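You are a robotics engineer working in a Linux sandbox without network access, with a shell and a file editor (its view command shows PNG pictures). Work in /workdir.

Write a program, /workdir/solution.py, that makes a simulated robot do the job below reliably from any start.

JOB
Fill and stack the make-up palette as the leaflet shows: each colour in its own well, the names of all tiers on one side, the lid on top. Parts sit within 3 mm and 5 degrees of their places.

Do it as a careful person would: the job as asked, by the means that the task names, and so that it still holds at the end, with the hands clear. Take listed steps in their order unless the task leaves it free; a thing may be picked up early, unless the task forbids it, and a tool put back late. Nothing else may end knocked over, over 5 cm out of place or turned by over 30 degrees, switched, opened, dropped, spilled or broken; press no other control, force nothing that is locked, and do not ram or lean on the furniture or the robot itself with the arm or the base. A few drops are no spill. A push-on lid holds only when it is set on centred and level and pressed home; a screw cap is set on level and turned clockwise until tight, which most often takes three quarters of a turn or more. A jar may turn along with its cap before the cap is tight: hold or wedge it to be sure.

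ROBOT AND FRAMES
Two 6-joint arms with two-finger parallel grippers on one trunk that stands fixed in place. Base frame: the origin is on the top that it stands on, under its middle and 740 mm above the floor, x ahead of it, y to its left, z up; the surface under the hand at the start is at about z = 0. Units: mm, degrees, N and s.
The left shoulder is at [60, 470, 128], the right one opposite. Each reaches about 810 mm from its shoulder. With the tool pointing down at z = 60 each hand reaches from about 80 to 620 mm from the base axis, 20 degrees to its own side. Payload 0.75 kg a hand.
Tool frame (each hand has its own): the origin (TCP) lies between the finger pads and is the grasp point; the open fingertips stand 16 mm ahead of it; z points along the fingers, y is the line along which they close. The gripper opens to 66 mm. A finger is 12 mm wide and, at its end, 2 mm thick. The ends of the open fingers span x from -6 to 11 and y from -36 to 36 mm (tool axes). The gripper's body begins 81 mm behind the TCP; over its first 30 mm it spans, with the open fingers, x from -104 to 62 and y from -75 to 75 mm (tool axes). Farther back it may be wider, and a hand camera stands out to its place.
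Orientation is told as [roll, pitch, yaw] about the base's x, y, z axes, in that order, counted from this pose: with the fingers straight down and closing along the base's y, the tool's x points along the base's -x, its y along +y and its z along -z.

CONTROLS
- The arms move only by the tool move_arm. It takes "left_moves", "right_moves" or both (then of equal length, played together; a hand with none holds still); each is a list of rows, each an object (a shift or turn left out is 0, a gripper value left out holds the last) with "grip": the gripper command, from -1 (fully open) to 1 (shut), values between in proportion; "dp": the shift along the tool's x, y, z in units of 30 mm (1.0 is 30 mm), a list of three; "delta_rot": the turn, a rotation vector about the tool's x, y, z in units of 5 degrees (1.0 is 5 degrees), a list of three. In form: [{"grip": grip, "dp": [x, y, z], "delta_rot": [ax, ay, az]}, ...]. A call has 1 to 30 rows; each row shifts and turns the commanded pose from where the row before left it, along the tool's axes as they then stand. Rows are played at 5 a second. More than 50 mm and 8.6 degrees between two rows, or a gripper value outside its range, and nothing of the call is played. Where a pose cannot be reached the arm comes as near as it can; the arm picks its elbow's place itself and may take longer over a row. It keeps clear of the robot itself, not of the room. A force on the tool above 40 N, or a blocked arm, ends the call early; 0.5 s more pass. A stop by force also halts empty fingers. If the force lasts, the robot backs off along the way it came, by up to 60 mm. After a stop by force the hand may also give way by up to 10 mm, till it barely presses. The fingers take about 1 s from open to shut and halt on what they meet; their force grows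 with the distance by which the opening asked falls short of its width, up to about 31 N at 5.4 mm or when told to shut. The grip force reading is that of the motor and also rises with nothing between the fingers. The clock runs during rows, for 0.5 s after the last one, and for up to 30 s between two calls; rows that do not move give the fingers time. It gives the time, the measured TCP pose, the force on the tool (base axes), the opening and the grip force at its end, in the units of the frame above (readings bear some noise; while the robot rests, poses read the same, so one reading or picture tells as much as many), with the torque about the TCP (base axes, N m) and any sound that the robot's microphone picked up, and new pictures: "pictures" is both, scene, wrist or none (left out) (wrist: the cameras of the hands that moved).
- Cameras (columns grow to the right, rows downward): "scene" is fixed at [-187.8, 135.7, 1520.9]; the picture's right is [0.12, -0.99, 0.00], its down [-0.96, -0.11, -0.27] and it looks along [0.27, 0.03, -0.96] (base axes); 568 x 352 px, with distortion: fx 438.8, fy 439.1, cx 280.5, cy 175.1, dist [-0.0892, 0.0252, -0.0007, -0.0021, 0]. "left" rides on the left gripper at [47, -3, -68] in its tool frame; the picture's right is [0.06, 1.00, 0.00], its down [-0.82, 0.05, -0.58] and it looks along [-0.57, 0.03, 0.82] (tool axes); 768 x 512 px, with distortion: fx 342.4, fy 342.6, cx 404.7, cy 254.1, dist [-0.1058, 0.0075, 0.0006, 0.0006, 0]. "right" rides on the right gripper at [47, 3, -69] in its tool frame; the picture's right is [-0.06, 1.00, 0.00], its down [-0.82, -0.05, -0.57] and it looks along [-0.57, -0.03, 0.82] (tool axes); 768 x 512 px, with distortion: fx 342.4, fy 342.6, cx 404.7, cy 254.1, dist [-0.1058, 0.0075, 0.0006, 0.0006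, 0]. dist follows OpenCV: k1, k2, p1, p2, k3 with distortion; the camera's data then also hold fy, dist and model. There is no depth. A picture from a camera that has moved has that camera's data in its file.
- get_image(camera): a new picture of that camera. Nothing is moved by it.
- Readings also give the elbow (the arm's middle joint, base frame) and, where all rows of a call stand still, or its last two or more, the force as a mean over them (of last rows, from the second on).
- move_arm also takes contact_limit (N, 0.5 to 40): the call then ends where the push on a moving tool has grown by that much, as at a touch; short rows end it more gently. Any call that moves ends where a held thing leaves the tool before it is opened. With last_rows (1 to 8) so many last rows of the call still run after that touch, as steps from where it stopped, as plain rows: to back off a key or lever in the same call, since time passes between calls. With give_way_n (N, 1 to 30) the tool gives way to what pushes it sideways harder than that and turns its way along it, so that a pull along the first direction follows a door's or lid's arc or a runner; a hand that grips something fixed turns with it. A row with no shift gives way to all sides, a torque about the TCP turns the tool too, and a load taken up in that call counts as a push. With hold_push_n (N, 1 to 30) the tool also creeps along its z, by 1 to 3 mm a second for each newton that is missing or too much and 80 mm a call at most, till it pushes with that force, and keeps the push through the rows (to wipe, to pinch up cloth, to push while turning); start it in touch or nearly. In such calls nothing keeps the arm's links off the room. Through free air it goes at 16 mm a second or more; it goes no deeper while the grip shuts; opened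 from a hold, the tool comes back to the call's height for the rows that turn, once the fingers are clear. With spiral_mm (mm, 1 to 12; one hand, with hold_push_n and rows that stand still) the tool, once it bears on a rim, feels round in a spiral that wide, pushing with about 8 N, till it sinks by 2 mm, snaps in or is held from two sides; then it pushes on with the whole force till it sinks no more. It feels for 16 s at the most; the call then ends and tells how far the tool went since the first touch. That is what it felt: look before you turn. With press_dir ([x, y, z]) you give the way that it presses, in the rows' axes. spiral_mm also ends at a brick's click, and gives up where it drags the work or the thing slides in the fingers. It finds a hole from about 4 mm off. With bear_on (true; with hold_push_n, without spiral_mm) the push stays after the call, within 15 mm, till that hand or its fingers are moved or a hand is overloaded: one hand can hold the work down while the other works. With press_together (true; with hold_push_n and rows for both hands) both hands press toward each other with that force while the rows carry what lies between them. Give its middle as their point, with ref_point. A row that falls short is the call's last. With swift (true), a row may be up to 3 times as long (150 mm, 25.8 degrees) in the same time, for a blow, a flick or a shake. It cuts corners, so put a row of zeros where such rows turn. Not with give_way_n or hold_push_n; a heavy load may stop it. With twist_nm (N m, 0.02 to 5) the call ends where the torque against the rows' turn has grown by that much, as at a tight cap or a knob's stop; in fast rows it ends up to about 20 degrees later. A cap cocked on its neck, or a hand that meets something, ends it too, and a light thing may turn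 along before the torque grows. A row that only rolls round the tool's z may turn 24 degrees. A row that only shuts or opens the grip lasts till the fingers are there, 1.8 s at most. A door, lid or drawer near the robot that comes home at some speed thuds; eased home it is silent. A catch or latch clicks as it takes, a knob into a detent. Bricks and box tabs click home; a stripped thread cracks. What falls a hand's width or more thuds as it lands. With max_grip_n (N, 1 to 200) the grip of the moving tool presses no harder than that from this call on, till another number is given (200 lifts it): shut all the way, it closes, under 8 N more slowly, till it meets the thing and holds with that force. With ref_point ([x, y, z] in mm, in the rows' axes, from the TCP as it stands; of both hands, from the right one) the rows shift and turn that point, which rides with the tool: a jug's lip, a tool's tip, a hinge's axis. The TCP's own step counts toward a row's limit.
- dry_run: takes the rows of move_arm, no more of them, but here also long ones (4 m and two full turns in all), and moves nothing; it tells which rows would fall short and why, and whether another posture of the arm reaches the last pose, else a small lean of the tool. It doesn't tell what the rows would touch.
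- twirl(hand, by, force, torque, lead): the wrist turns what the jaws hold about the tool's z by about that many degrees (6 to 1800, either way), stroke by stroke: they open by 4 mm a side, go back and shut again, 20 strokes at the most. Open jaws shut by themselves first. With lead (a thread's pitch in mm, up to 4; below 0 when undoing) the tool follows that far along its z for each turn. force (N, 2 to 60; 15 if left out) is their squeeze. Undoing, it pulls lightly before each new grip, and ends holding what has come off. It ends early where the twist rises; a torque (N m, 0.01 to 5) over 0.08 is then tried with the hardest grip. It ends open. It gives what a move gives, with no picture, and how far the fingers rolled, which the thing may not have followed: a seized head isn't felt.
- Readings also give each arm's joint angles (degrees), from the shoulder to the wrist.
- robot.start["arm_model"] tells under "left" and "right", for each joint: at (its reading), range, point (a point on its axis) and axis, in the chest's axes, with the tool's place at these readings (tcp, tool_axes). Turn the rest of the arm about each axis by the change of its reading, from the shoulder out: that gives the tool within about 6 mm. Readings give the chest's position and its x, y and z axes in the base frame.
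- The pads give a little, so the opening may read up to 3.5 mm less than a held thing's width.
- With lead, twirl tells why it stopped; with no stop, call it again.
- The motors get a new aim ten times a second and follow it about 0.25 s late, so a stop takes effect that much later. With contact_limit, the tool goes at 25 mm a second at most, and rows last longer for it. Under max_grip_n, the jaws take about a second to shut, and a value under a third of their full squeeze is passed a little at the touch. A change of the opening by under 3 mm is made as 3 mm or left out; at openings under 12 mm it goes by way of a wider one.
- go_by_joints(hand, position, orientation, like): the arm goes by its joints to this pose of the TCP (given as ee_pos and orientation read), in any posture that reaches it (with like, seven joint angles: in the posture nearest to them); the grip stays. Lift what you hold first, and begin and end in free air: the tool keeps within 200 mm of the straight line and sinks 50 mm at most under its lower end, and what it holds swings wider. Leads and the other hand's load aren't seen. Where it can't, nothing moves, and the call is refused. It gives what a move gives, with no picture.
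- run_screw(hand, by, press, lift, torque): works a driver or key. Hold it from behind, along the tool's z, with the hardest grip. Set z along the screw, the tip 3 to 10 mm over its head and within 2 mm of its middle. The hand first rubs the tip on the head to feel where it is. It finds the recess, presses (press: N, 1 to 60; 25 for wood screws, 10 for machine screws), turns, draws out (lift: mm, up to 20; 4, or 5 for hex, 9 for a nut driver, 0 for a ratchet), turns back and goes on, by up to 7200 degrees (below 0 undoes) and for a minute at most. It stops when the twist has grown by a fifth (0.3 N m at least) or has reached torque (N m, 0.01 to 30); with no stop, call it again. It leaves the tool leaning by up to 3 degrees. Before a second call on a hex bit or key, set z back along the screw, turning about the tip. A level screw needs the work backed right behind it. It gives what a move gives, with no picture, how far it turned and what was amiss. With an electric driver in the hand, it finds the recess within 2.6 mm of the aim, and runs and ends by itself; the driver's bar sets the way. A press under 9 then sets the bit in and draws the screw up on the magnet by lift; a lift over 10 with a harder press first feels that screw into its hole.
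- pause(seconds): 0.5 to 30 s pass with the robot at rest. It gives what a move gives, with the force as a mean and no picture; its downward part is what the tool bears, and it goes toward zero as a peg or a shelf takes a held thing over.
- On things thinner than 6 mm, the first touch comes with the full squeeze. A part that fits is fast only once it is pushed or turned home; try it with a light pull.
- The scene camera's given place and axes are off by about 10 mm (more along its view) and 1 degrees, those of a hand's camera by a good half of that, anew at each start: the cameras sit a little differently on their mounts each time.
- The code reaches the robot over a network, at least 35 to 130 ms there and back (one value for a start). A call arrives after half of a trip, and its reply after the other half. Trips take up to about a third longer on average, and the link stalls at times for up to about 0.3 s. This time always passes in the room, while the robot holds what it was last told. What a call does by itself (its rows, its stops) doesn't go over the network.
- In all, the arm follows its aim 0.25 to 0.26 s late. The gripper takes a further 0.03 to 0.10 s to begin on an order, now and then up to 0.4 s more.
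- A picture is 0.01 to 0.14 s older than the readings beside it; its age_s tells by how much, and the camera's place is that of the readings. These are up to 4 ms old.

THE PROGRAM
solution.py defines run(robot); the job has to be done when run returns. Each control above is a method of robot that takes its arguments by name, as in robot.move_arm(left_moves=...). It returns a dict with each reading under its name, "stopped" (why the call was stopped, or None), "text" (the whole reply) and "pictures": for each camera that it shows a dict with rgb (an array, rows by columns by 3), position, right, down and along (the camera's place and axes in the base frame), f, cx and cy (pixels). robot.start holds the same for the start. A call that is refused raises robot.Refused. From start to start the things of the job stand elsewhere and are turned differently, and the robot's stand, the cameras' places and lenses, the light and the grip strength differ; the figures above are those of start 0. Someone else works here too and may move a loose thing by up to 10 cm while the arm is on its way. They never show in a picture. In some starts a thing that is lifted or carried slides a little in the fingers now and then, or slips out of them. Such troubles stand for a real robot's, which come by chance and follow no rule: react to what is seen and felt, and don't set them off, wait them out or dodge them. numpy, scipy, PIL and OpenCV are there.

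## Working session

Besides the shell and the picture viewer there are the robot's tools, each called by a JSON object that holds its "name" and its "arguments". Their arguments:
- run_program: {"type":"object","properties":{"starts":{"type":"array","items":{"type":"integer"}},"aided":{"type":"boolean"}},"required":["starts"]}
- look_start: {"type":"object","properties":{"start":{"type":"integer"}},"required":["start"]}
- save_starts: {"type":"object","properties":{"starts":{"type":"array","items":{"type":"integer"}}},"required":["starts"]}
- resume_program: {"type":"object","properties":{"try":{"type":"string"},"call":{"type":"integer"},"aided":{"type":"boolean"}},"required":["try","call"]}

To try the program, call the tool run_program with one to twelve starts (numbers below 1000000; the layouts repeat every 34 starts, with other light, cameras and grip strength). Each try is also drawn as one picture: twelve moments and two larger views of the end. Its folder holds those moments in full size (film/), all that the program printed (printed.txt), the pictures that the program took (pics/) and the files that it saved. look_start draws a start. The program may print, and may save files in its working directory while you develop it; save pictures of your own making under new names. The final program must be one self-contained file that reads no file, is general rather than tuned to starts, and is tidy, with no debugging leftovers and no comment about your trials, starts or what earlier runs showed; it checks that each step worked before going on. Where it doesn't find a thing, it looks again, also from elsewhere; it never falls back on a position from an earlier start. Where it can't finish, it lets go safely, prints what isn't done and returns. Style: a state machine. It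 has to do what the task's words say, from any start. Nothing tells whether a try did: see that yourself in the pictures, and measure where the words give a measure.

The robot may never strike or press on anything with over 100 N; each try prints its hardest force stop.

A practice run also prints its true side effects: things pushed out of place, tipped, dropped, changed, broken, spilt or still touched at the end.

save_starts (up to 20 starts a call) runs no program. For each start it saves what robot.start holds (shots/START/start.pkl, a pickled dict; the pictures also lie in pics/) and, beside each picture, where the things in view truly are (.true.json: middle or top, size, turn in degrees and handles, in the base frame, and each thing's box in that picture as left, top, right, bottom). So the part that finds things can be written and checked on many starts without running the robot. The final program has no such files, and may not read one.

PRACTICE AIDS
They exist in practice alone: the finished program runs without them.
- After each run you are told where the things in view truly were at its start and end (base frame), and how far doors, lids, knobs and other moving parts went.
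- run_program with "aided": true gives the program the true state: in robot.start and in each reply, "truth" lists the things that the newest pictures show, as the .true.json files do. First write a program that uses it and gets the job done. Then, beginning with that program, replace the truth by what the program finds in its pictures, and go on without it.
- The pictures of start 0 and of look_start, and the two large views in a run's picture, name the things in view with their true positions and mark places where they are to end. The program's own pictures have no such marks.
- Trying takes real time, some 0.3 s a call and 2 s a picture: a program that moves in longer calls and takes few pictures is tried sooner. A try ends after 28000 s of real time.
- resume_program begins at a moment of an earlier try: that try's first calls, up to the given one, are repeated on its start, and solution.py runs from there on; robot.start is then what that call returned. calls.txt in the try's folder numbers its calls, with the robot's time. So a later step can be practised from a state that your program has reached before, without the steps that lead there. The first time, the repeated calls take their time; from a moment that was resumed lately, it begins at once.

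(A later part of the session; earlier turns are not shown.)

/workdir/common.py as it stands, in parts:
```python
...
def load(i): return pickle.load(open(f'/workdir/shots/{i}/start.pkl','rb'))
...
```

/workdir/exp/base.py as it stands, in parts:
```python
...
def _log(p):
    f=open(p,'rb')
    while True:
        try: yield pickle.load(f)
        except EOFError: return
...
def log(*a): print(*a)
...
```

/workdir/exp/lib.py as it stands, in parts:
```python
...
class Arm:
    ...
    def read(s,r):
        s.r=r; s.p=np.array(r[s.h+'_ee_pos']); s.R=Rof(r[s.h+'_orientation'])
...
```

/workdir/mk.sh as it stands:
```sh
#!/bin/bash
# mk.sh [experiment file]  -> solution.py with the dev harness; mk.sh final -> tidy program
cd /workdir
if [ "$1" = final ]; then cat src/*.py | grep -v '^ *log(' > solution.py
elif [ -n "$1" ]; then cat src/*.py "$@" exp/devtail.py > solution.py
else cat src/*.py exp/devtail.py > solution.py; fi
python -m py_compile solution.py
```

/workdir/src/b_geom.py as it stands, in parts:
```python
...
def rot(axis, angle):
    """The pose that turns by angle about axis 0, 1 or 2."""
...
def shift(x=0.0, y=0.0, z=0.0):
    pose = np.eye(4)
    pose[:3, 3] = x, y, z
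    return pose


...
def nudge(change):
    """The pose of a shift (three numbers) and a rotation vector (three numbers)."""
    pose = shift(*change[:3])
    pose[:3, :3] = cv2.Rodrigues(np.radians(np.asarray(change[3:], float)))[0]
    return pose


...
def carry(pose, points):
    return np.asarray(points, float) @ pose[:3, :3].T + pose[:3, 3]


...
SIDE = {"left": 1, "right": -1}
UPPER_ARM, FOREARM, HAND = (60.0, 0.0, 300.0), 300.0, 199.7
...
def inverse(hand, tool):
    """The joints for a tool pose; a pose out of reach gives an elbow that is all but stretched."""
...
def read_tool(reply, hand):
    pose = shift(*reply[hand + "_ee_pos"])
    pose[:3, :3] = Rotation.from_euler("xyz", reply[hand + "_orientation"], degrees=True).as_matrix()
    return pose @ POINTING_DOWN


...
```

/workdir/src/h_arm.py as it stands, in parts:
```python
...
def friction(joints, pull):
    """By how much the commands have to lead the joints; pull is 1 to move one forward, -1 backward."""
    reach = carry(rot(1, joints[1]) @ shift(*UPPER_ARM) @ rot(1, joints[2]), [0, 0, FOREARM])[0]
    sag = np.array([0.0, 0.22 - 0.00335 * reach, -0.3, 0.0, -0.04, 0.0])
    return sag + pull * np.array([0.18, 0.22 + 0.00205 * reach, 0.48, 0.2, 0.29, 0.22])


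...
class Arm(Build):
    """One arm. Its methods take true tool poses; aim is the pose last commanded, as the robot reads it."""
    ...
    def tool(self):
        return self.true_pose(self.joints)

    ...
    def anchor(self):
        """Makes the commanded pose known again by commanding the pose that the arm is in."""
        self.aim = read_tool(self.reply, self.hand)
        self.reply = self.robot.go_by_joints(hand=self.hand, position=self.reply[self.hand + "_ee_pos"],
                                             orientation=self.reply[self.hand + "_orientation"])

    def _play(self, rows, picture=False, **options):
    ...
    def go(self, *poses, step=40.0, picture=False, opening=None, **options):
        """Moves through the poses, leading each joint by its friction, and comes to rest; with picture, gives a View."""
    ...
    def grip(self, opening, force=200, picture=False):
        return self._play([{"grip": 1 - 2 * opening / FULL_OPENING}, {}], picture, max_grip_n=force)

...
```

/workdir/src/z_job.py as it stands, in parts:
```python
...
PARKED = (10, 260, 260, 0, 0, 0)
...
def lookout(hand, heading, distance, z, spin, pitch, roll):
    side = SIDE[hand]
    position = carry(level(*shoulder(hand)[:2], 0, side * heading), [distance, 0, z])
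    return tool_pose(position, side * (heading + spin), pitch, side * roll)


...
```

```bash
cd /workdir && cat > exp/t55.py <<'EOF'
exec(open('/workdir/exp/base.py').read())
D=pickle.load(open('v/moves.pkl','rb'))
rows=[]
for a,d in zip(D,D[1:]):
    if d['grip'] and d['grip']<100 and d['state'][0]=='GRASP':
        q=d['q']; reach = carry(rot(1, q[1]) @ shift(*UPPER_ARM) @ rot(1, q[2]), [0, 0, FOREARM])[0]
        rows.append((reach,d['run'][9:],d['i'],d['state'][1][:9],'elb %.0f'%q[2],'dz %.1f'%(d['p'][2]-d['p0'][2]),'dq',(d['q']-d['q0'])[[0,1,2,4]],'prev dq',(a['q']-a['q0'])[[1,2,4]],'lead-model',(a['path'][-1]-a['q']-friction(q,np.sign(a['q']-a['q0'])))[[1,2,4]],'dt %.1f'%d['dt'],d['F'][2]))
for r in sorted(rows,key=lambda r:r[0])[::2]: print(round(r[0]),*r[1:])
EOF
timeout 570 python3 exp/t55.py
```

```text
165 13 136 cream pan elb 155 dz -0.6 dq [-0.01  0.03  0.13 -0.07] prev dq [ 2.62  0.46 -2.77] lead-model [ 0.06  0.16 -0.37] dt 1.8 4.9
203 3 107 pink tier elb 148 dz -0.4 dq [ 0.    0.15 -0.03 -0.01] prev dq [ 2.32  0.44 -2.26] lead-model [-0.41 -0.01  0.3 ] dt 1.5 8.8
211 8 312 blue pan elb 147 dz -1.0 dq [-0.05  0.13  0.14 -0.27] prev dq [ 1.55  0.87 -2.42] lead-model [-0.02 -0.02 -0.  ] dt 2.1 6.0
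215 3 260 brown pan elb 146 dz -0.9 dq [ 0.03  0.19  0.05 -0.1 ] prev dq [ 2.28  0.4  -2.12] lead-model [-0.26 -0.22  0.25] dt 1.8 6.6
255 3 364 green pan elb 138 dz -1.4 dq [-0.01  0.14  0.21 -0.21] prev dq [ 1.35  0.96 -2.7 ] lead-model [-0.06 -0.09  0.03] dt 1.8 8.3
281 8 242 teal tier elb 133 dz -0.8 dq [ 0.05  0.05  0.14 -0.13] prev dq [ 1.74  0.64 -1.88] lead-model [-0.08  0.05 -0.01] dt 1.6 6.9
299 8 143 cream pan elb 129 dz -0.5 dq [-0.05  0.07  0.04 -0.02] prev dq [ 1.49  0.49 -1.82] lead-model [ 0.03  0.1  -0.17] dt 2.2 4.4
304 13 197 brown pan elb 128 dz -0.8 dq [ 0.13  0.11  0.05 -0.1 ] prev dq [ 1.18  0.57 -1.84] lead-model [-0.1  -0.21  0.44] dt 1.9 8.3
323 3 227 orange pa elb 124 dz -1.3 dq [-0.27  0.21  0.03 -0.14] prev dq [ 1.05  0.84 -1.69] lead-model [-0.08 -0.35  0.35] dt 1.7 7.5
327 13 353 purple pa elb 123 dz -1.8 dq [ 0.1   0.11  0.3  -0.47] prev dq [ 1.31  1.06 -2.37] lead-model [-0.07 -0.18 -0.18] dt 1.9 5.7
333 13 338 blue pan elb 122 dz -2.5 dq [-0.11  0.18  0.35 -0.39] prev dq [ 0.75  0.99 -2.26] lead-model [ 0.03 -0.07 -0.15] dt 1.8 4.2
355 8 565 lid elb 117 dz -0.6 dq [-0.05  0.07  0.05 -0.02] prev dq [ 1.31  0.73 -1.92] lead-model [ 0.03 -0.22  0.33] dt 1.5 2.7
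365 13 599 lid elb 115 dz -1.2 dq [ 0.01  0.18  0.02 -0.1 ] prev dq [ 0.96  1.05 -2.45] lead-model [ 0.18 -0.04 -0.19] dt 1.6 13.0
368 3 194 yellow pa elb 111 dz -1.8 dq [-0.03 -0.02  0.44 -0.5 ] prev dq [ 1.    0.48 -1.28] lead-model [-0.39  0.14 -0.04] dt 1.8 3.5
383 13 323 green pan elb 110 dz -2.3 dq [ 0.09  0.28  0.1  -0.2 ] prev dq [ 0.79  1.15 -2.39] lead-model [ 0.06  0.02 -0.14] dt 1.9 4.3
395 13 216 teal tier elb 107 dz -0.3 dq [ 0.01  0.03  0.03 -0.15] prev dq [ 1.08  0.43 -1.75] lead-model [-0.08 -0.16 -0.04] dt 1.4 4.3
413 8 330 purple pa elb 103 dz -0.7 dq [-0.04  0.13 -0.05  0.12] prev dq [ 1.07  0.58 -1.83] lead-model [0.07 0.08 0.07] dt 2.2 3.7
427 3 679 lid elb 99 dz -1.3 dq [ 0.01  0.04  0.23 -0.27] prev dq [ 1.24  0.41 -1.39] lead-model [-0.38  0.27 -0.13] dt 1.4 7.9
435 13 370 black pan elb 97 dz -1.1 dq [ 0.03 -0.01  0.25 -0.13] prev dq [ 1.08  0.85 -1.99] lead-model [-0.39  0.43 -0.01] dt 1.8 3.3
438 13 66 pink blus elb 96 dz -1.1 dq [-0.04  0.03  0.19 -0.44] prev dq [ 0.68  1.16 -1.98] lead-model [-0.54  0.4  -0.15] dt 2.0 5.3
440 13 46 pink blus elb 96 dz -2.4 dq [ 0.09  0.23  0.14 -0.28] prev dq [ 1.24  0.39 -1.27] lead-model [ 0.27 -0.57  0.35] dt 2.0 4.0
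442 8 105 orange bl elb 95 dz -1.8 dq [ 0.05  0.2   0.05 -0.26] prev dq [ 1.01  0.38 -1.  ] lead-model [ 0.1  -0.03 -0.11] dt 2.2 8.7
444 8 225 brown pan elb 95 dz -2.2 dq [ 0.01  0.07  0.32 -0.27] prev dq [ 1.29  0.18 -1.05] lead-model [-0.23  0.54 -0.41] dt 2.1 3.4
449 8 81 beige blu elb 93 dz -2.9 dq [-0.05  0.22  0.27 -0.23] prev dq [ 0.66  0.57 -1.29] lead-model [ 0.07 -0.28  0.25] dt 2.4 5.5
460 3 87 orange bl elb 90 dz -1.6 dq [-0.08  0.09  0.18 -0.43] prev dq [ 0.76  0.85 -1.62] lead-model [-0.21  0.02 -0.01] dt 1.7 6.9
468 13 101 orange bl elb 87 dz -0.8 dq [ 0.    0.12 -0.04  0.  ] prev dq [ 0.77  0.96 -1.87] lead-model [-0.1   0.31 -0.35] dt 1.9 2.2
471 13 82 beige blu elb 87 dz -1.6 dq [-0.04  0.06  0.24 -0.5 ] prev dq [ 0.29  1.16 -1.75] lead-model [ 0.    0.15 -0.49] dt 1.9 8.5
473 3 212 yellow pa elb 86 dz -0.3 dq [-0.   -0.04  0.13 -0.19] prev dq [ 0.96  0.44 -1.3 ] lead-model [-0.29 -0.04  0.12] dt 1.6 6.1
484 3 693 lid elb 82 dz -0.4 dq [ 0.01 -0.    0.09 -0.09] prev dq [ 1.08  0.11 -0.78] lead-model [-0.13 -0.27  0.17] dt 1.4 9.3
485 3 523 purple pa elb 82 dz -1.2 dq [ 0.01  0.09  0.08 -0.29] prev dq [ 0.88  0.59 -1.36] lead-model [-0.38 -0.12 -0.02] dt 1.8 10.0
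492 6 292 green pan elb 80 dz -2.1 dq [0.   0.2  0.07 0.12] prev dq [ 1.29  0.22 -1.5 ] lead-model [ 0.2  -0.68  0.45] dt 1.8 5.0
500 6 422 first app elb 77 dz -2.0 dq [-0.04  0.09  0.27 -0.12] prev dq [ 0.93  0.07 -1.06] lead-model [-0.21 -0.08  0.41] dt 1.8 6.7
516 3 574 white tie elb 72 dz -1.2 dq [ 0.01  0.13 -0.   -0.04] prev dq [ 0.14  1.51 -2.06] lead-model [ 0.05 -0.45  0.27] dt 1.6 3.9
522 3 45 pink blus elb 69 dz -1.5 dq [-0.01 -0.03  0.35 -0.29] prev dq [ 0.35  1.49 -2.12] lead-model [-0.5   0.21 -0.01] dt 1.8 6.1
536 3 648 second ap elb 64 dz -1.9 dq [-0.02  0.11  0.18 -0.35] prev dq [ 0.54  0.88 -1.3 ] lead-model [-0.54  0.73 -0.43] dt 1.9 4.6
537 8 416 second ap elb 63 dz -2.6 dq [ 0.    0.19  0.17 -0.02] prev dq [ 0.45  1.16 -1.62] lead-model [-0.   -0.11  0.15] dt 2.3 3.0
539 8 524 second ap elb 63 dz -0.6 dq [ 0.01  0.04  0.04 -0.08] prev dq [ 0.53  0.76 -1.9 ] lead-model [-0.33  0.41 -0.06] dt 2.0 8.1
541 8 462 second ap elb 62 dz -3.0 dq [ 0.07  0.2   0.19 -0.1 ] prev dq [ 1.08  0.19 -0.7 ] lead-model [-0.18  0.2  -0.25] dt 2.2 4.7
543 8 549 second ap elb 61 dz -2.9 dq [ 0.06  0.14  0.32 -0.46] prev dq [ 0.53  0.69 -1.7 ] lead-model [-0.11  0.02 -0.03] dt 2.1 7.8
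549 8 365 black pan elb 58 dz -0.9 dq [-0.03 -0.01  0.19 -0.14] prev dq [ 0.67  0.88 -1.54] lead-model [ 0.41 -0.89  0.73] dt 2.4 7.3
550 8 347 black pan elb 58 dz -1.2 dq [-0.1  -0.11  0.43 -0.31] prev dq [ 0.91  0.67 -1.5 ] lead-model [-0.56  0.02  0.08] dt 2.2 4.5
557 3 380 blue pan elb 55 dz -4.8 dq [ 0.02  0.58 -0.35  0.57] prev dq [ 0.44  1.08 -1.47] lead-model [-0.16 -0.22  0.43] dt 1.8 0.4
558 3 413 blue pan elb 54 dz -5.3 dq [-0.06 -0.01  1.03 -0.88] prev dq [ 0.51  0.59 -1.3 ] lead-model [-0.71  1.06 -0.65] dt 1.8 3.6
559 3 397 blue pan elb 54 dz -2.7 dq [ 0.09  0.27 -0.06  0.1 ] prev dq [ 0.16  1.69 -1.73] lead-model [-0.09 -0.26  0.23] dt 1.8 3.9
560 13 490 white tie elb 53 dz 0.0 dq [-0.14  0.02  0.05 -0.57] prev dq [ 1.13 -0.04 -0.68] lead-model [-0.1   0.27 -0.4 ] dt 1.4 1.7
560 13 430 white tie elb 53 dz -1.1 dq [-0.05 -0.03  0.32 -0.55] prev dq [ 0.25  1.67 -2.11] lead-model [-0.13 -0.2  -0.07] dt 1.4 8.2
561 13 389 white tie elb 53 dz -2.9 dq [-0.07  0.32 -0.12  0.06] prev dq [ 0.07  2.06 -2.31] lead-model [-0.2  -0.31  0.15] dt 1.3 4.1
561 13 471 white tie elb 53 dz -0.6 dq [-0.01 -0.06  0.33 -0.64] prev dq [ 0.79 -0.01 -0.28] lead-model [-0.53  1.38 -0.42] dt 1.6 8.5
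563 13 533 white tie elb 52 dz -0.2 dq [-0.12  0.05 -0.05 -0.08] prev dq [ 0.67  0.4  -1.18] lead-model [-0.31 -0.13  0.2 ] dt 1.6 7.2
565 3 615 first app elb 50 dz -1.6 dq [-0.03  0.22 -0.09 -0.23] prev dq [ 0.12  1.82 -2.34] lead-model [-0.45  0.38 -0.21] dt 1.8 3.6
568 13 303 silver pa elb 48 dz -0.9 dq [-0.02 -0.01  0.17 -0.13] prev dq [ 0.14  0.41 -0.74] lead-model [-0.15 -0.41 -0.14] dt 2.0 4.7
569 6 277 silver pa elb 47 dz -0.8 dq [-0.04 -0.1   0.35 -0.25] prev dq [ 0.27  1.63 -2.43] lead-model [-0.23 -0.44  0.19] dt 1.8 4.0
571 3 348 silver pa elb 46 dz -1.1 dq [-0.01 -0.01  0.23 -0.13] prev dq [-0.04  1.94 -2.44] lead-model [ 0.87  0.74 -0.43] dt 1.8 0.0
571 6 257 silver pa elb 46 dz -0.7 dq [ 0.03  0.08 -0.02  0.06] prev dq [ 0.17  1.43 -2.08] lead-model [ 0.21 -1.6   0.87] dt 1.9 0.0
572 3 328 silver pa elb 46 dz -3.1 dq [-0.1  -0.06  0.7  -0.68] prev dq [-0.11  1.79 -1.91] lead-model [0.66 0.11 0.04] dt 1.7 -0.8
574 3 310 silver pa elb 44 dz -0.5 dq [-0.   -0.03  0.15 -0.08] prev dq [ 0.01  2.03 -2.22] lead-model [-2.52 -0.23  0.26] dt 1.7 -0.1
575 3 293 silver pa elb 44 dz -1.8 dq [ 0.03  0.36 -0.36  0.18] prev dq [ 1.13  1.05 -1.68] lead-model [ 0.22 -0.96  0.74] dt 1.7 0.3
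579 6 101 beige blu elb 41 dz -2.3 dq [-0.04  0.04  0.41 -0.32] prev dq [ 0.06  0.93 -0.98] lead-model [-0.84  0.68 -0.29] dt 1.8 5.7
581 8 65 pink blus elb 39 dz -1.2 dq [0.02 0.06 0.13 0.11] prev dq [ 0.44  0.6  -1.01] lead-model [-0.18  0.19 -0.06] dt 2.2 0.7
582 6 64 beige blu elb 40 dz -0.3 dq [-0.11  0.12 -0.21  0.3 ] prev dq [ 0.97  1.4  -1.6 ] lead-model [-0.81  0.7  -0.33] dt 1.8 2.6
585 3 176 yellow pa elb 39 dz 3.0 dq [-0.03 -0.22 -0.02 -0.07] prev dq [-0.92  2.32 -3.01] lead-model [ 0.37 -0.87  0.39] dt 1.6 -0.5
```

```bash
cd /workdir && cat > exp/e20.py <<'EOF'
def run(robot):
    arms=[Arm(robot,h) for h in SIDE]
    for a in arms: a.anchor(); a.go(lookout(a.hand,*PARKED))
    a=arms[0]
    def wait(n):
        out=[]; z=a.tool[2,3]; t=a.reply['time_s']
        for _ in range(n):
            a.reply=robot.pause(seconds=0.5); out.append(a.tool[2,3]-z)
        return np.array(out), round(a.reply['time_s']-t,1)
    for dist in (300,450,570):
        T=lambda z: lookout('left',-50,dist,z,0,0,0)
        a.go(T(140),opening=45)
        for mode in ('wait','grip','rows','wait','grip'):
            a.go(T(140),opening=45); a.go(T(104)); a.go(T(90)); a.go(T(80)); z=a.tool[2,3]
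            if mode=='wait':
                w=wait(8); z1=a.tool[2,3]; a.grip(0,12); print(dist,'err %.1f'%(z-80),'wait',*w,'then grip %.1f'%(a.tool[2,3]-z1))
            elif mode=='rows':
                a._play([{}]*8); z1=a.tool[2,3]; a._play([{}]*8); print(dist,'err %.1f'%(z-80),'rows %.1f %.1f'%(z1-z,a.tool[2,3]-z1))
            else:
                a.grip(0,12); z1=a.tool[2,3]; print(dist,'err %.1f'%(z-80),'grip %.1f'%(z1-z),'then wait',*wait(4))
EOF
./mk.sh exp/e20.py
```

```text
(no output)
```

{"name": "run_program", "arguments": {"starts": [3], "aided": true}}

```text
start 3: the program ran to its end; ended at 222 s after 157 calls; force stops 0; side effects: none; picture: runs/018_start3/film.png
truly, at the start (base frame, mm): palette base middle [221.0, 118.0, 11.0], turned -5.0 degrees; pink blush pan middle [350.0, 35.0, 5.0], turned 27.0 degrees; beige blush pan middle [425.0, 81.0, 5.0], turned -172.0 degrees; orange blush pan middle [501.0, 333.0, 5.0], turned -143.0 degrees; pink palette tier middle [258.0, 502.0, 11.0], turned -75.0 degrees; yellow eyeshadow pan middle [648.0, -108.0, 6.0], turned -7.0 degrees; orange eyeshadow pan middle [265.0, 217.0, 6.0], turned 107.0 degrees; red eyeshadow pan middle [403.0, -202.0, 6.0], turned 69.0 degrees; brown eyeshadow pan middle [237.0, 355.0, 6.0], turned -171.0 degrees; teal palette tier middle [355.0, 410.0, 11.0], turned -90.0 degrees; silver eyeshadow pan middle [554.0, -157.0, 6.0], turned -122.0 degrees; green eyeshadow pan middle [137.0, 223.0, 6.0], turned 128.0 degrees; blue eyeshadow pan middle [567.0, -102.0, 6.0], turned -54.0 degrees; purple eyeshadow pan middle [454.0, 184.0, 6.0], turned 168.0 degrees; black eyeshadow pan middle [504.0, 116.0, 6.0], turned -41.0 degrees; white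 palette tier middle [175.0, -177.0, 11.0], turned 145.0 degrees
truly, at the end (base frame, mm): palette base middle [221.0, 118.0, 11.0], turned -5.0 degrees; pink blush pan middle [350.0, 35.0, 5.0], turned 27.0 degrees; beige blush pan middle [425.0, 81.0, 5.0], turned -172.0 degrees; orange blush pan middle [501.0, 333.0, 5.0], turned -143.0 degrees; pink palette tier middle [258.0, 502.0, 11.0], turned -75.0 degrees; cream eyeshadow pan middle [477.0, 473.0, 6.0], turned 172.0 degrees; yellow eyeshadow pan middle [648.0, -108.0, 6.0], turned -7.0 degrees; orange eyeshadow pan middle [265.0, 217.0, 6.0], turned 107.0 degrees; red eyeshadow pan middle [403.0, -202.0, 6.0], turned 69.0 degrees; brown eyeshadow pan middle [237.0, 355.0, 6.0], turned -171.0 degrees; teal palette tier middle [355.0, 410.0, 11.0], turned -90.0 degrees; silver eyeshadow pan middle [554.0, -157.0, 6.0], turned -122.0 degrees; green eyeshadow pan middle [137.0, 223.0, 6.0], turned 128.0 degrees; blue eyeshadow pan middle [567.0, -102.0, 6.0], turned -54.0 degrees; purple eyeshadow pan middle [454.0, 184.0, 6.0], turned 168.0 degrees; white palette tier middle [175.0, -177.0, 11.0], turned 145.0 degrees
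calls 157 real 102
rip 2.6 then wait [0.1 0.2 0.3 0.5] 4.3
570 err 1.4 rows -0.2 -0.2
570 err -5.0 wait [ 0.   0.   0.1  0.1  0.1 -0.1 -0.1 -0.2] 8.6 then grip -1.2
570 err 3.7 grip -2.6 then wait [0.3 0.4 0.7 1.2] 4.3
```

```bash
cd /workdir && cat runs/018*/out.txt
```

```text
300 err -0.5 wait [-0.3 -0.5 -0.8 -1.  -1.2 -1.3 -1.5 -1.6] 8.6 then grip -0.3
300 err -0.6 grip -2.6 then wait [-0.2 -0.3 -0.5 -0.2] 4.3
300 err -1.1 rows -0.4 -0.5
300 err 0.4 wait [-0.3 -0.5 -0.9 -1.1 -1.3 -1.4 -1.5 -1.6] 8.5 then grip -0.9
300 err -0.3 grip -2.2 then wait [-0.2 -0.4 -0.5 -0.6] 4.2
450 err -0.5 wait [-0.3 -0.6 -0.9 -1.1 -1.6 -1.9 -2.1 -2.4] 8.6 then grip -0.3
450 err 0.8 grip -2.5 then wait [-0.1 -0.2 -0.2 -0.3] 4.3
450 err 0.8 rows -1.7 -0.3
450 err -0.3 wait [-0.4 -0.8 -1.1 -1.3 -1.6 -1.8 -2.2 -2.4] 8.6 then grip -0.6
450 err 0.6 grip -1.6 then wait [-0.2 -0.4 -0.6 -0.8] 4.3
570 err -0.8 wait [0.2 0.3 0.6 0.8 1.  1.2 1.5 1.7] 8.5 then grip 2.9
570 err -2.3 grip 2.6 then wait [0.1 0.2 0.3 0.5] 4.3
570 err 1.4 rows -0.2 -0.2
570 err -5.0 wait [ 0.   0.   0.1  0.1  0.1 -0.1 -0.1 -0.2] 8.6 then grip -1.2
570 err 3.7 grip -2.6 then wait [0.3 0.4 0.7 1.2] 4.3
```

```bash
cd /workdir && cat > exp/t56.py <<'EOF'
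exec(open('/workdir/exp/base.py').read())
L=list(_log('/workdir/runs/018_start3/log.pk')); h='left'; aim=read_tool(L[0][2],h)
for i,(n,k,r) in enumerate(L):
    if h+'_moves' in k and any('dp' in x for x in k[h+'_moves']):
        for row in k[h+'_moves']:
            if 'dp' in row: aim=aim@nudge(np.r_[np.array(row['dp'])*30,np.array(row['delta_rot'])*5])
        q=inverse(h,read_tool(r,h)); c=inverse(h,aim); q0=inverse(h,read_tool(L[i-1][2],h)); J=np.array(r[h+'_joint angles'])
        if 55<i<85 or i>105: print(i,'cmd',c[[1,2,4]],'q',q[[1,2,4]],'read',J[[1,3,5]],'lead',(c-q)[[0,1,2,3,4,5]],'dq',(q-q0)[[1,2,4]],r[h+'_ee_pos'][2])
EOF
timeout 570 python3 exp/t56.py
```

```text
56 cmd [18.57 79.82 80.54] q [18.68 80.99 80.13] read [18.8 80.8 80.3] lead [ 0.1  -0.11 -1.17  0.02  0.41  0.16] dq [ 22.16 -43.51  21.15] 143.0
57 cmd [18.94 79.89 80.07] q [18.95 80.85 79.9 ] read [19.1 80.7 80.1] lead [ 0.17 -0.01 -0.97  0.02  0.17 -0.17] dq [ 0.27 -0.14 -0.23] 141.6
58 cmd [20.65 85.53 73.62] q [20.74 85.66 73.7 ] read [20.9 85.4 73.9] lead [ 0.02 -0.09 -0.12  0.02 -0.08 -0.15] dq [ 1.8  4.8 -6.2] 103.0
59 cmd [21.38 86.99 71.33] q [21.56 87.12 71.42] read [21.6 87.  71.5] lead [-0.18 -0.18 -0.12  0.12 -0.09 -0.07] dq [ 0.82  1.46 -2.28] 89.3
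60 cmd [21.93 88.   69.68] q [22.12 88.21 69.57] read [22.2 88.1 69.7] lead [-0.23 -0.19 -0.22  0.23  0.11 -0.09] dq [ 0.56  1.1  -1.86] 79.5
70 cmd [16.45 79.63 80.79] q [18.59 80.65 80.47] read [18.7 80.5 80.5] lead [ 0.11 -2.14 -1.01 -0.2   0.32 -0.05] dq [-3.66 -7.92 11.07] 145.5
71 cmd [20.8  85.53 73.5 ] q [20.89 85.73 73.48] read [21.  85.6 73.5] lead [-0.08 -0.09 -0.19 -0.09  0.01 -0.2 ] dq [ 2.3   5.08 -6.98] 101.5
72 cmd [21.38 86.92 71.43] q [21.54 87.24 71.21] read [21.7 87.1 71.3] lead [-0.18 -0.16 -0.32  0.01  0.21  0.27] dq [ 0.65  1.51 -2.27] 88.8
73 cmd [21.95 87.8  69.98] q [22.11 87.96 69.93] read [22.2 87.8 70. ] lead [-0.04 -0.16 -0.16  0.01  0.05 -0.06] dq [ 0.57  0.72 -1.28] 80.8
79 cmd [16.24 79.9  80.53] q [18.25 81.15 79.9 ] read [18.4 80.9 80. ] lead [ 0.06 -2.01 -1.25  0.01  0.63 -0.16] dq [-4.22 -6.81  9.92] 145.5
80 cmd [20.91 85.3  73.8 ] q [21.28 85.15 74.07] read [21.4 85.  74.1] lead [ 0.04 -0.37  0.15  0.   -0.26  0.05] dq [ 3.03  4.   -5.83] 101.3
81 cmd [21.1  87.26 71.15] q [21.3  87.48 71.21] read [21.4 87.4 71.2] lead [-0.11 -0.2  -0.22  0.   -0.07  0.09] dq [ 0.02  2.34 -2.85] 89.5
82 cmd [21.91 87.9  69.7 ] q [21.91 88.28 69.61] read [22.1 88.1 69.7] lead [-0.16  0.   -0.38  0.    0.09  0.23] dq [ 0.61  0.79 -1.6 ] 80.8
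107 cmd [ 54.91  15.97 107.79] q [ 54.45  18.78 106.58] read [ 55.   17.7 107.2] lead [ 0.05  0.46 -2.81 -0.07  1.21  0.23] dq [ 32.19 -69.48  36.79] 140.6
108 cmd [ 55.64  15.97 108.17] q [ 54.61  20.23 106.16] read [ 54.9  19.7 106.4] lead [-0.04  1.03 -4.26 -0.08  2.01 -0.03] dq [ 0.16  1.45 -0.42] 131.7
109 cmd [49.03 31.22 97.13] q [51.37 32.43 96.6 ] read [51.6 32.1 96.8] lead [-0.14 -2.34 -1.22  0.23  0.53 -0.09] dq [-3.24 12.2  -9.57] 101.2
110 cmd [48.4  35.1  93.87] q [51.02 35.88 93.7 ] read [51.2 35.6 93.9] lead [-0.17 -2.62 -0.78  0.03  0.17  0.1 ] dq [-0.35  3.45 -2.9 ] 86.7
111 cmd [48.06 37.39 91.69] q [50.58 38.15 91.47] read [50.7 38.  91.6] lead [-0.12 -2.52 -0.76  0.02  0.21 -0.28] dq [-0.44  2.26 -2.23] 79.2
121 cmd [ 55.64  15.97 107.89] q [ 53.97  21.05 105.48] read [ 54.4  20.3 105.9] lead [ 0.09  1.67 -5.08  0.12  2.41 -0.16] dq [  3.78 -16.97  13.78] 133.9
122 cmd [49.03 31.22 97.13] q [51.47 32.25 96.78] read [51.6 32.  96.9] lead [ 0.06 -2.44 -1.04  0.12  0.35 -0.06] dq [-2.51 11.2  -8.7 ] 101.2
123 cmd [48.4  35.1  93.87] q [51.18 35.02 94.3 ] read [51.2 34.9 94.4] lead [-0.12 -2.78  0.08  0.12 -0.43 -0.18] dq [-0.29  2.77 -2.49] 89.6
124 cmd [47.9  37.89 91.09] q [50.15 39.25 90.4 ] read [50.3 39.  90.5] lead [-0.21 -2.25 -1.36 -0.08  0.69  0.14] dq [-1.03  4.22 -3.9 ] 77.7
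130 cmd [ 55.64  15.97 108.17] q [ 56.22  16.45 108.23] read [ 56.3  16.4 108.2] lead [ 0.01 -0.58 -0.49  0.01 -0.06 -0.01] dq [  6.34 -22.72  17.68] 134.7
131 cmd [48.15 32.11 96.22] q [50.91 32.3  96.49] read [51.1 32.1 96.6] lead [ 0.18 -2.76 -0.19 -0.2  -0.27  0.11] dq [ -5.31  15.84 -11.73] 106.5
132 cmd [48.11 35.33 93.33] q [50.51 36.34 92.85] read [50.7 36.  93.1] lead [ 0.16 -2.4  -1.01 -0.2   0.48  0.11] dq [-0.4   4.04 -3.64] 89.4
133 cmd [49.41 37.39 91.78] q [50.57 37.75 91.88] read [50.6 37.7 91.9] lead [-0.01 -1.16 -0.36 -0.1  -0.1  -0.08] dq [ 0.06  1.41 -0.97] 81.4
136 cmd [ 55.64  15.97 107.89] q [ 55.12  18.8  106.59] read [ 55.6  17.8 107.1] lead [-0.21  0.52 -2.83  0.    1.3  -0.2 ] dq [  4.56 -19.05  14.79] 133.9
137 cmd [49.03 31.22 97.13] q [51.31 32.52 96.58] read [51.4 32.3 96.7] lead [-0.17 -2.28 -1.3   0.01  0.55  0.03] dq [ -3.81  13.72 -10.01] 101.4
138 cmd [48.4  35.1  93.87] q [50.36 37.08 92.86] read [50.6 36.7 93.1] lead [ 0.05 -1.96 -1.98  0.01  1.01 -0.01] dq [-0.95  4.56 -3.72] 87.0
139 cmd [50.44 37.39 91.78] q [50.99 38.18 91.63] read [51.1 38.  91.7] lead [ 0.07 -0.55 -0.79  0.01  0.15 -0.11] dq [ 0.63  1.1  -1.23] 75.0
149 cmd [ 55.14  15.97 108.14] q [ 55.49  17.36 107.55] read [ 56.   16.4 108.1] lead [-0.25 -0.35 -1.39  0.01  0.59  0.18] dq [  4.31 -20.73  16.01] 137.4
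150 cmd [48.38 31.22 96.87] q [51.35 31.21 97.04] read [51.5 30.9 97.2] lead [-0.19 -2.97  0.01  0.01 -0.17  0.14] dq [ -4.14  13.85 -10.51] 107.8
151 cmd [47.9  35.53 93.43] q [50.69 35.58 93.64] read [50.8 35.3 93.8] lead [-0.03 -2.79 -0.05  0.01 -0.21 -0.11] dq [-0.66  4.37 -3.41] 91.6
152 cmd [47.89 37.76 91.3 ] q [50.67 37.12 92.11] read [50.8 37.  92.2] lead [ 0.05 -2.78  0.64  0.01 -0.81 -0.23] dq [-0.02  1.54 -1.53] 83.7
```

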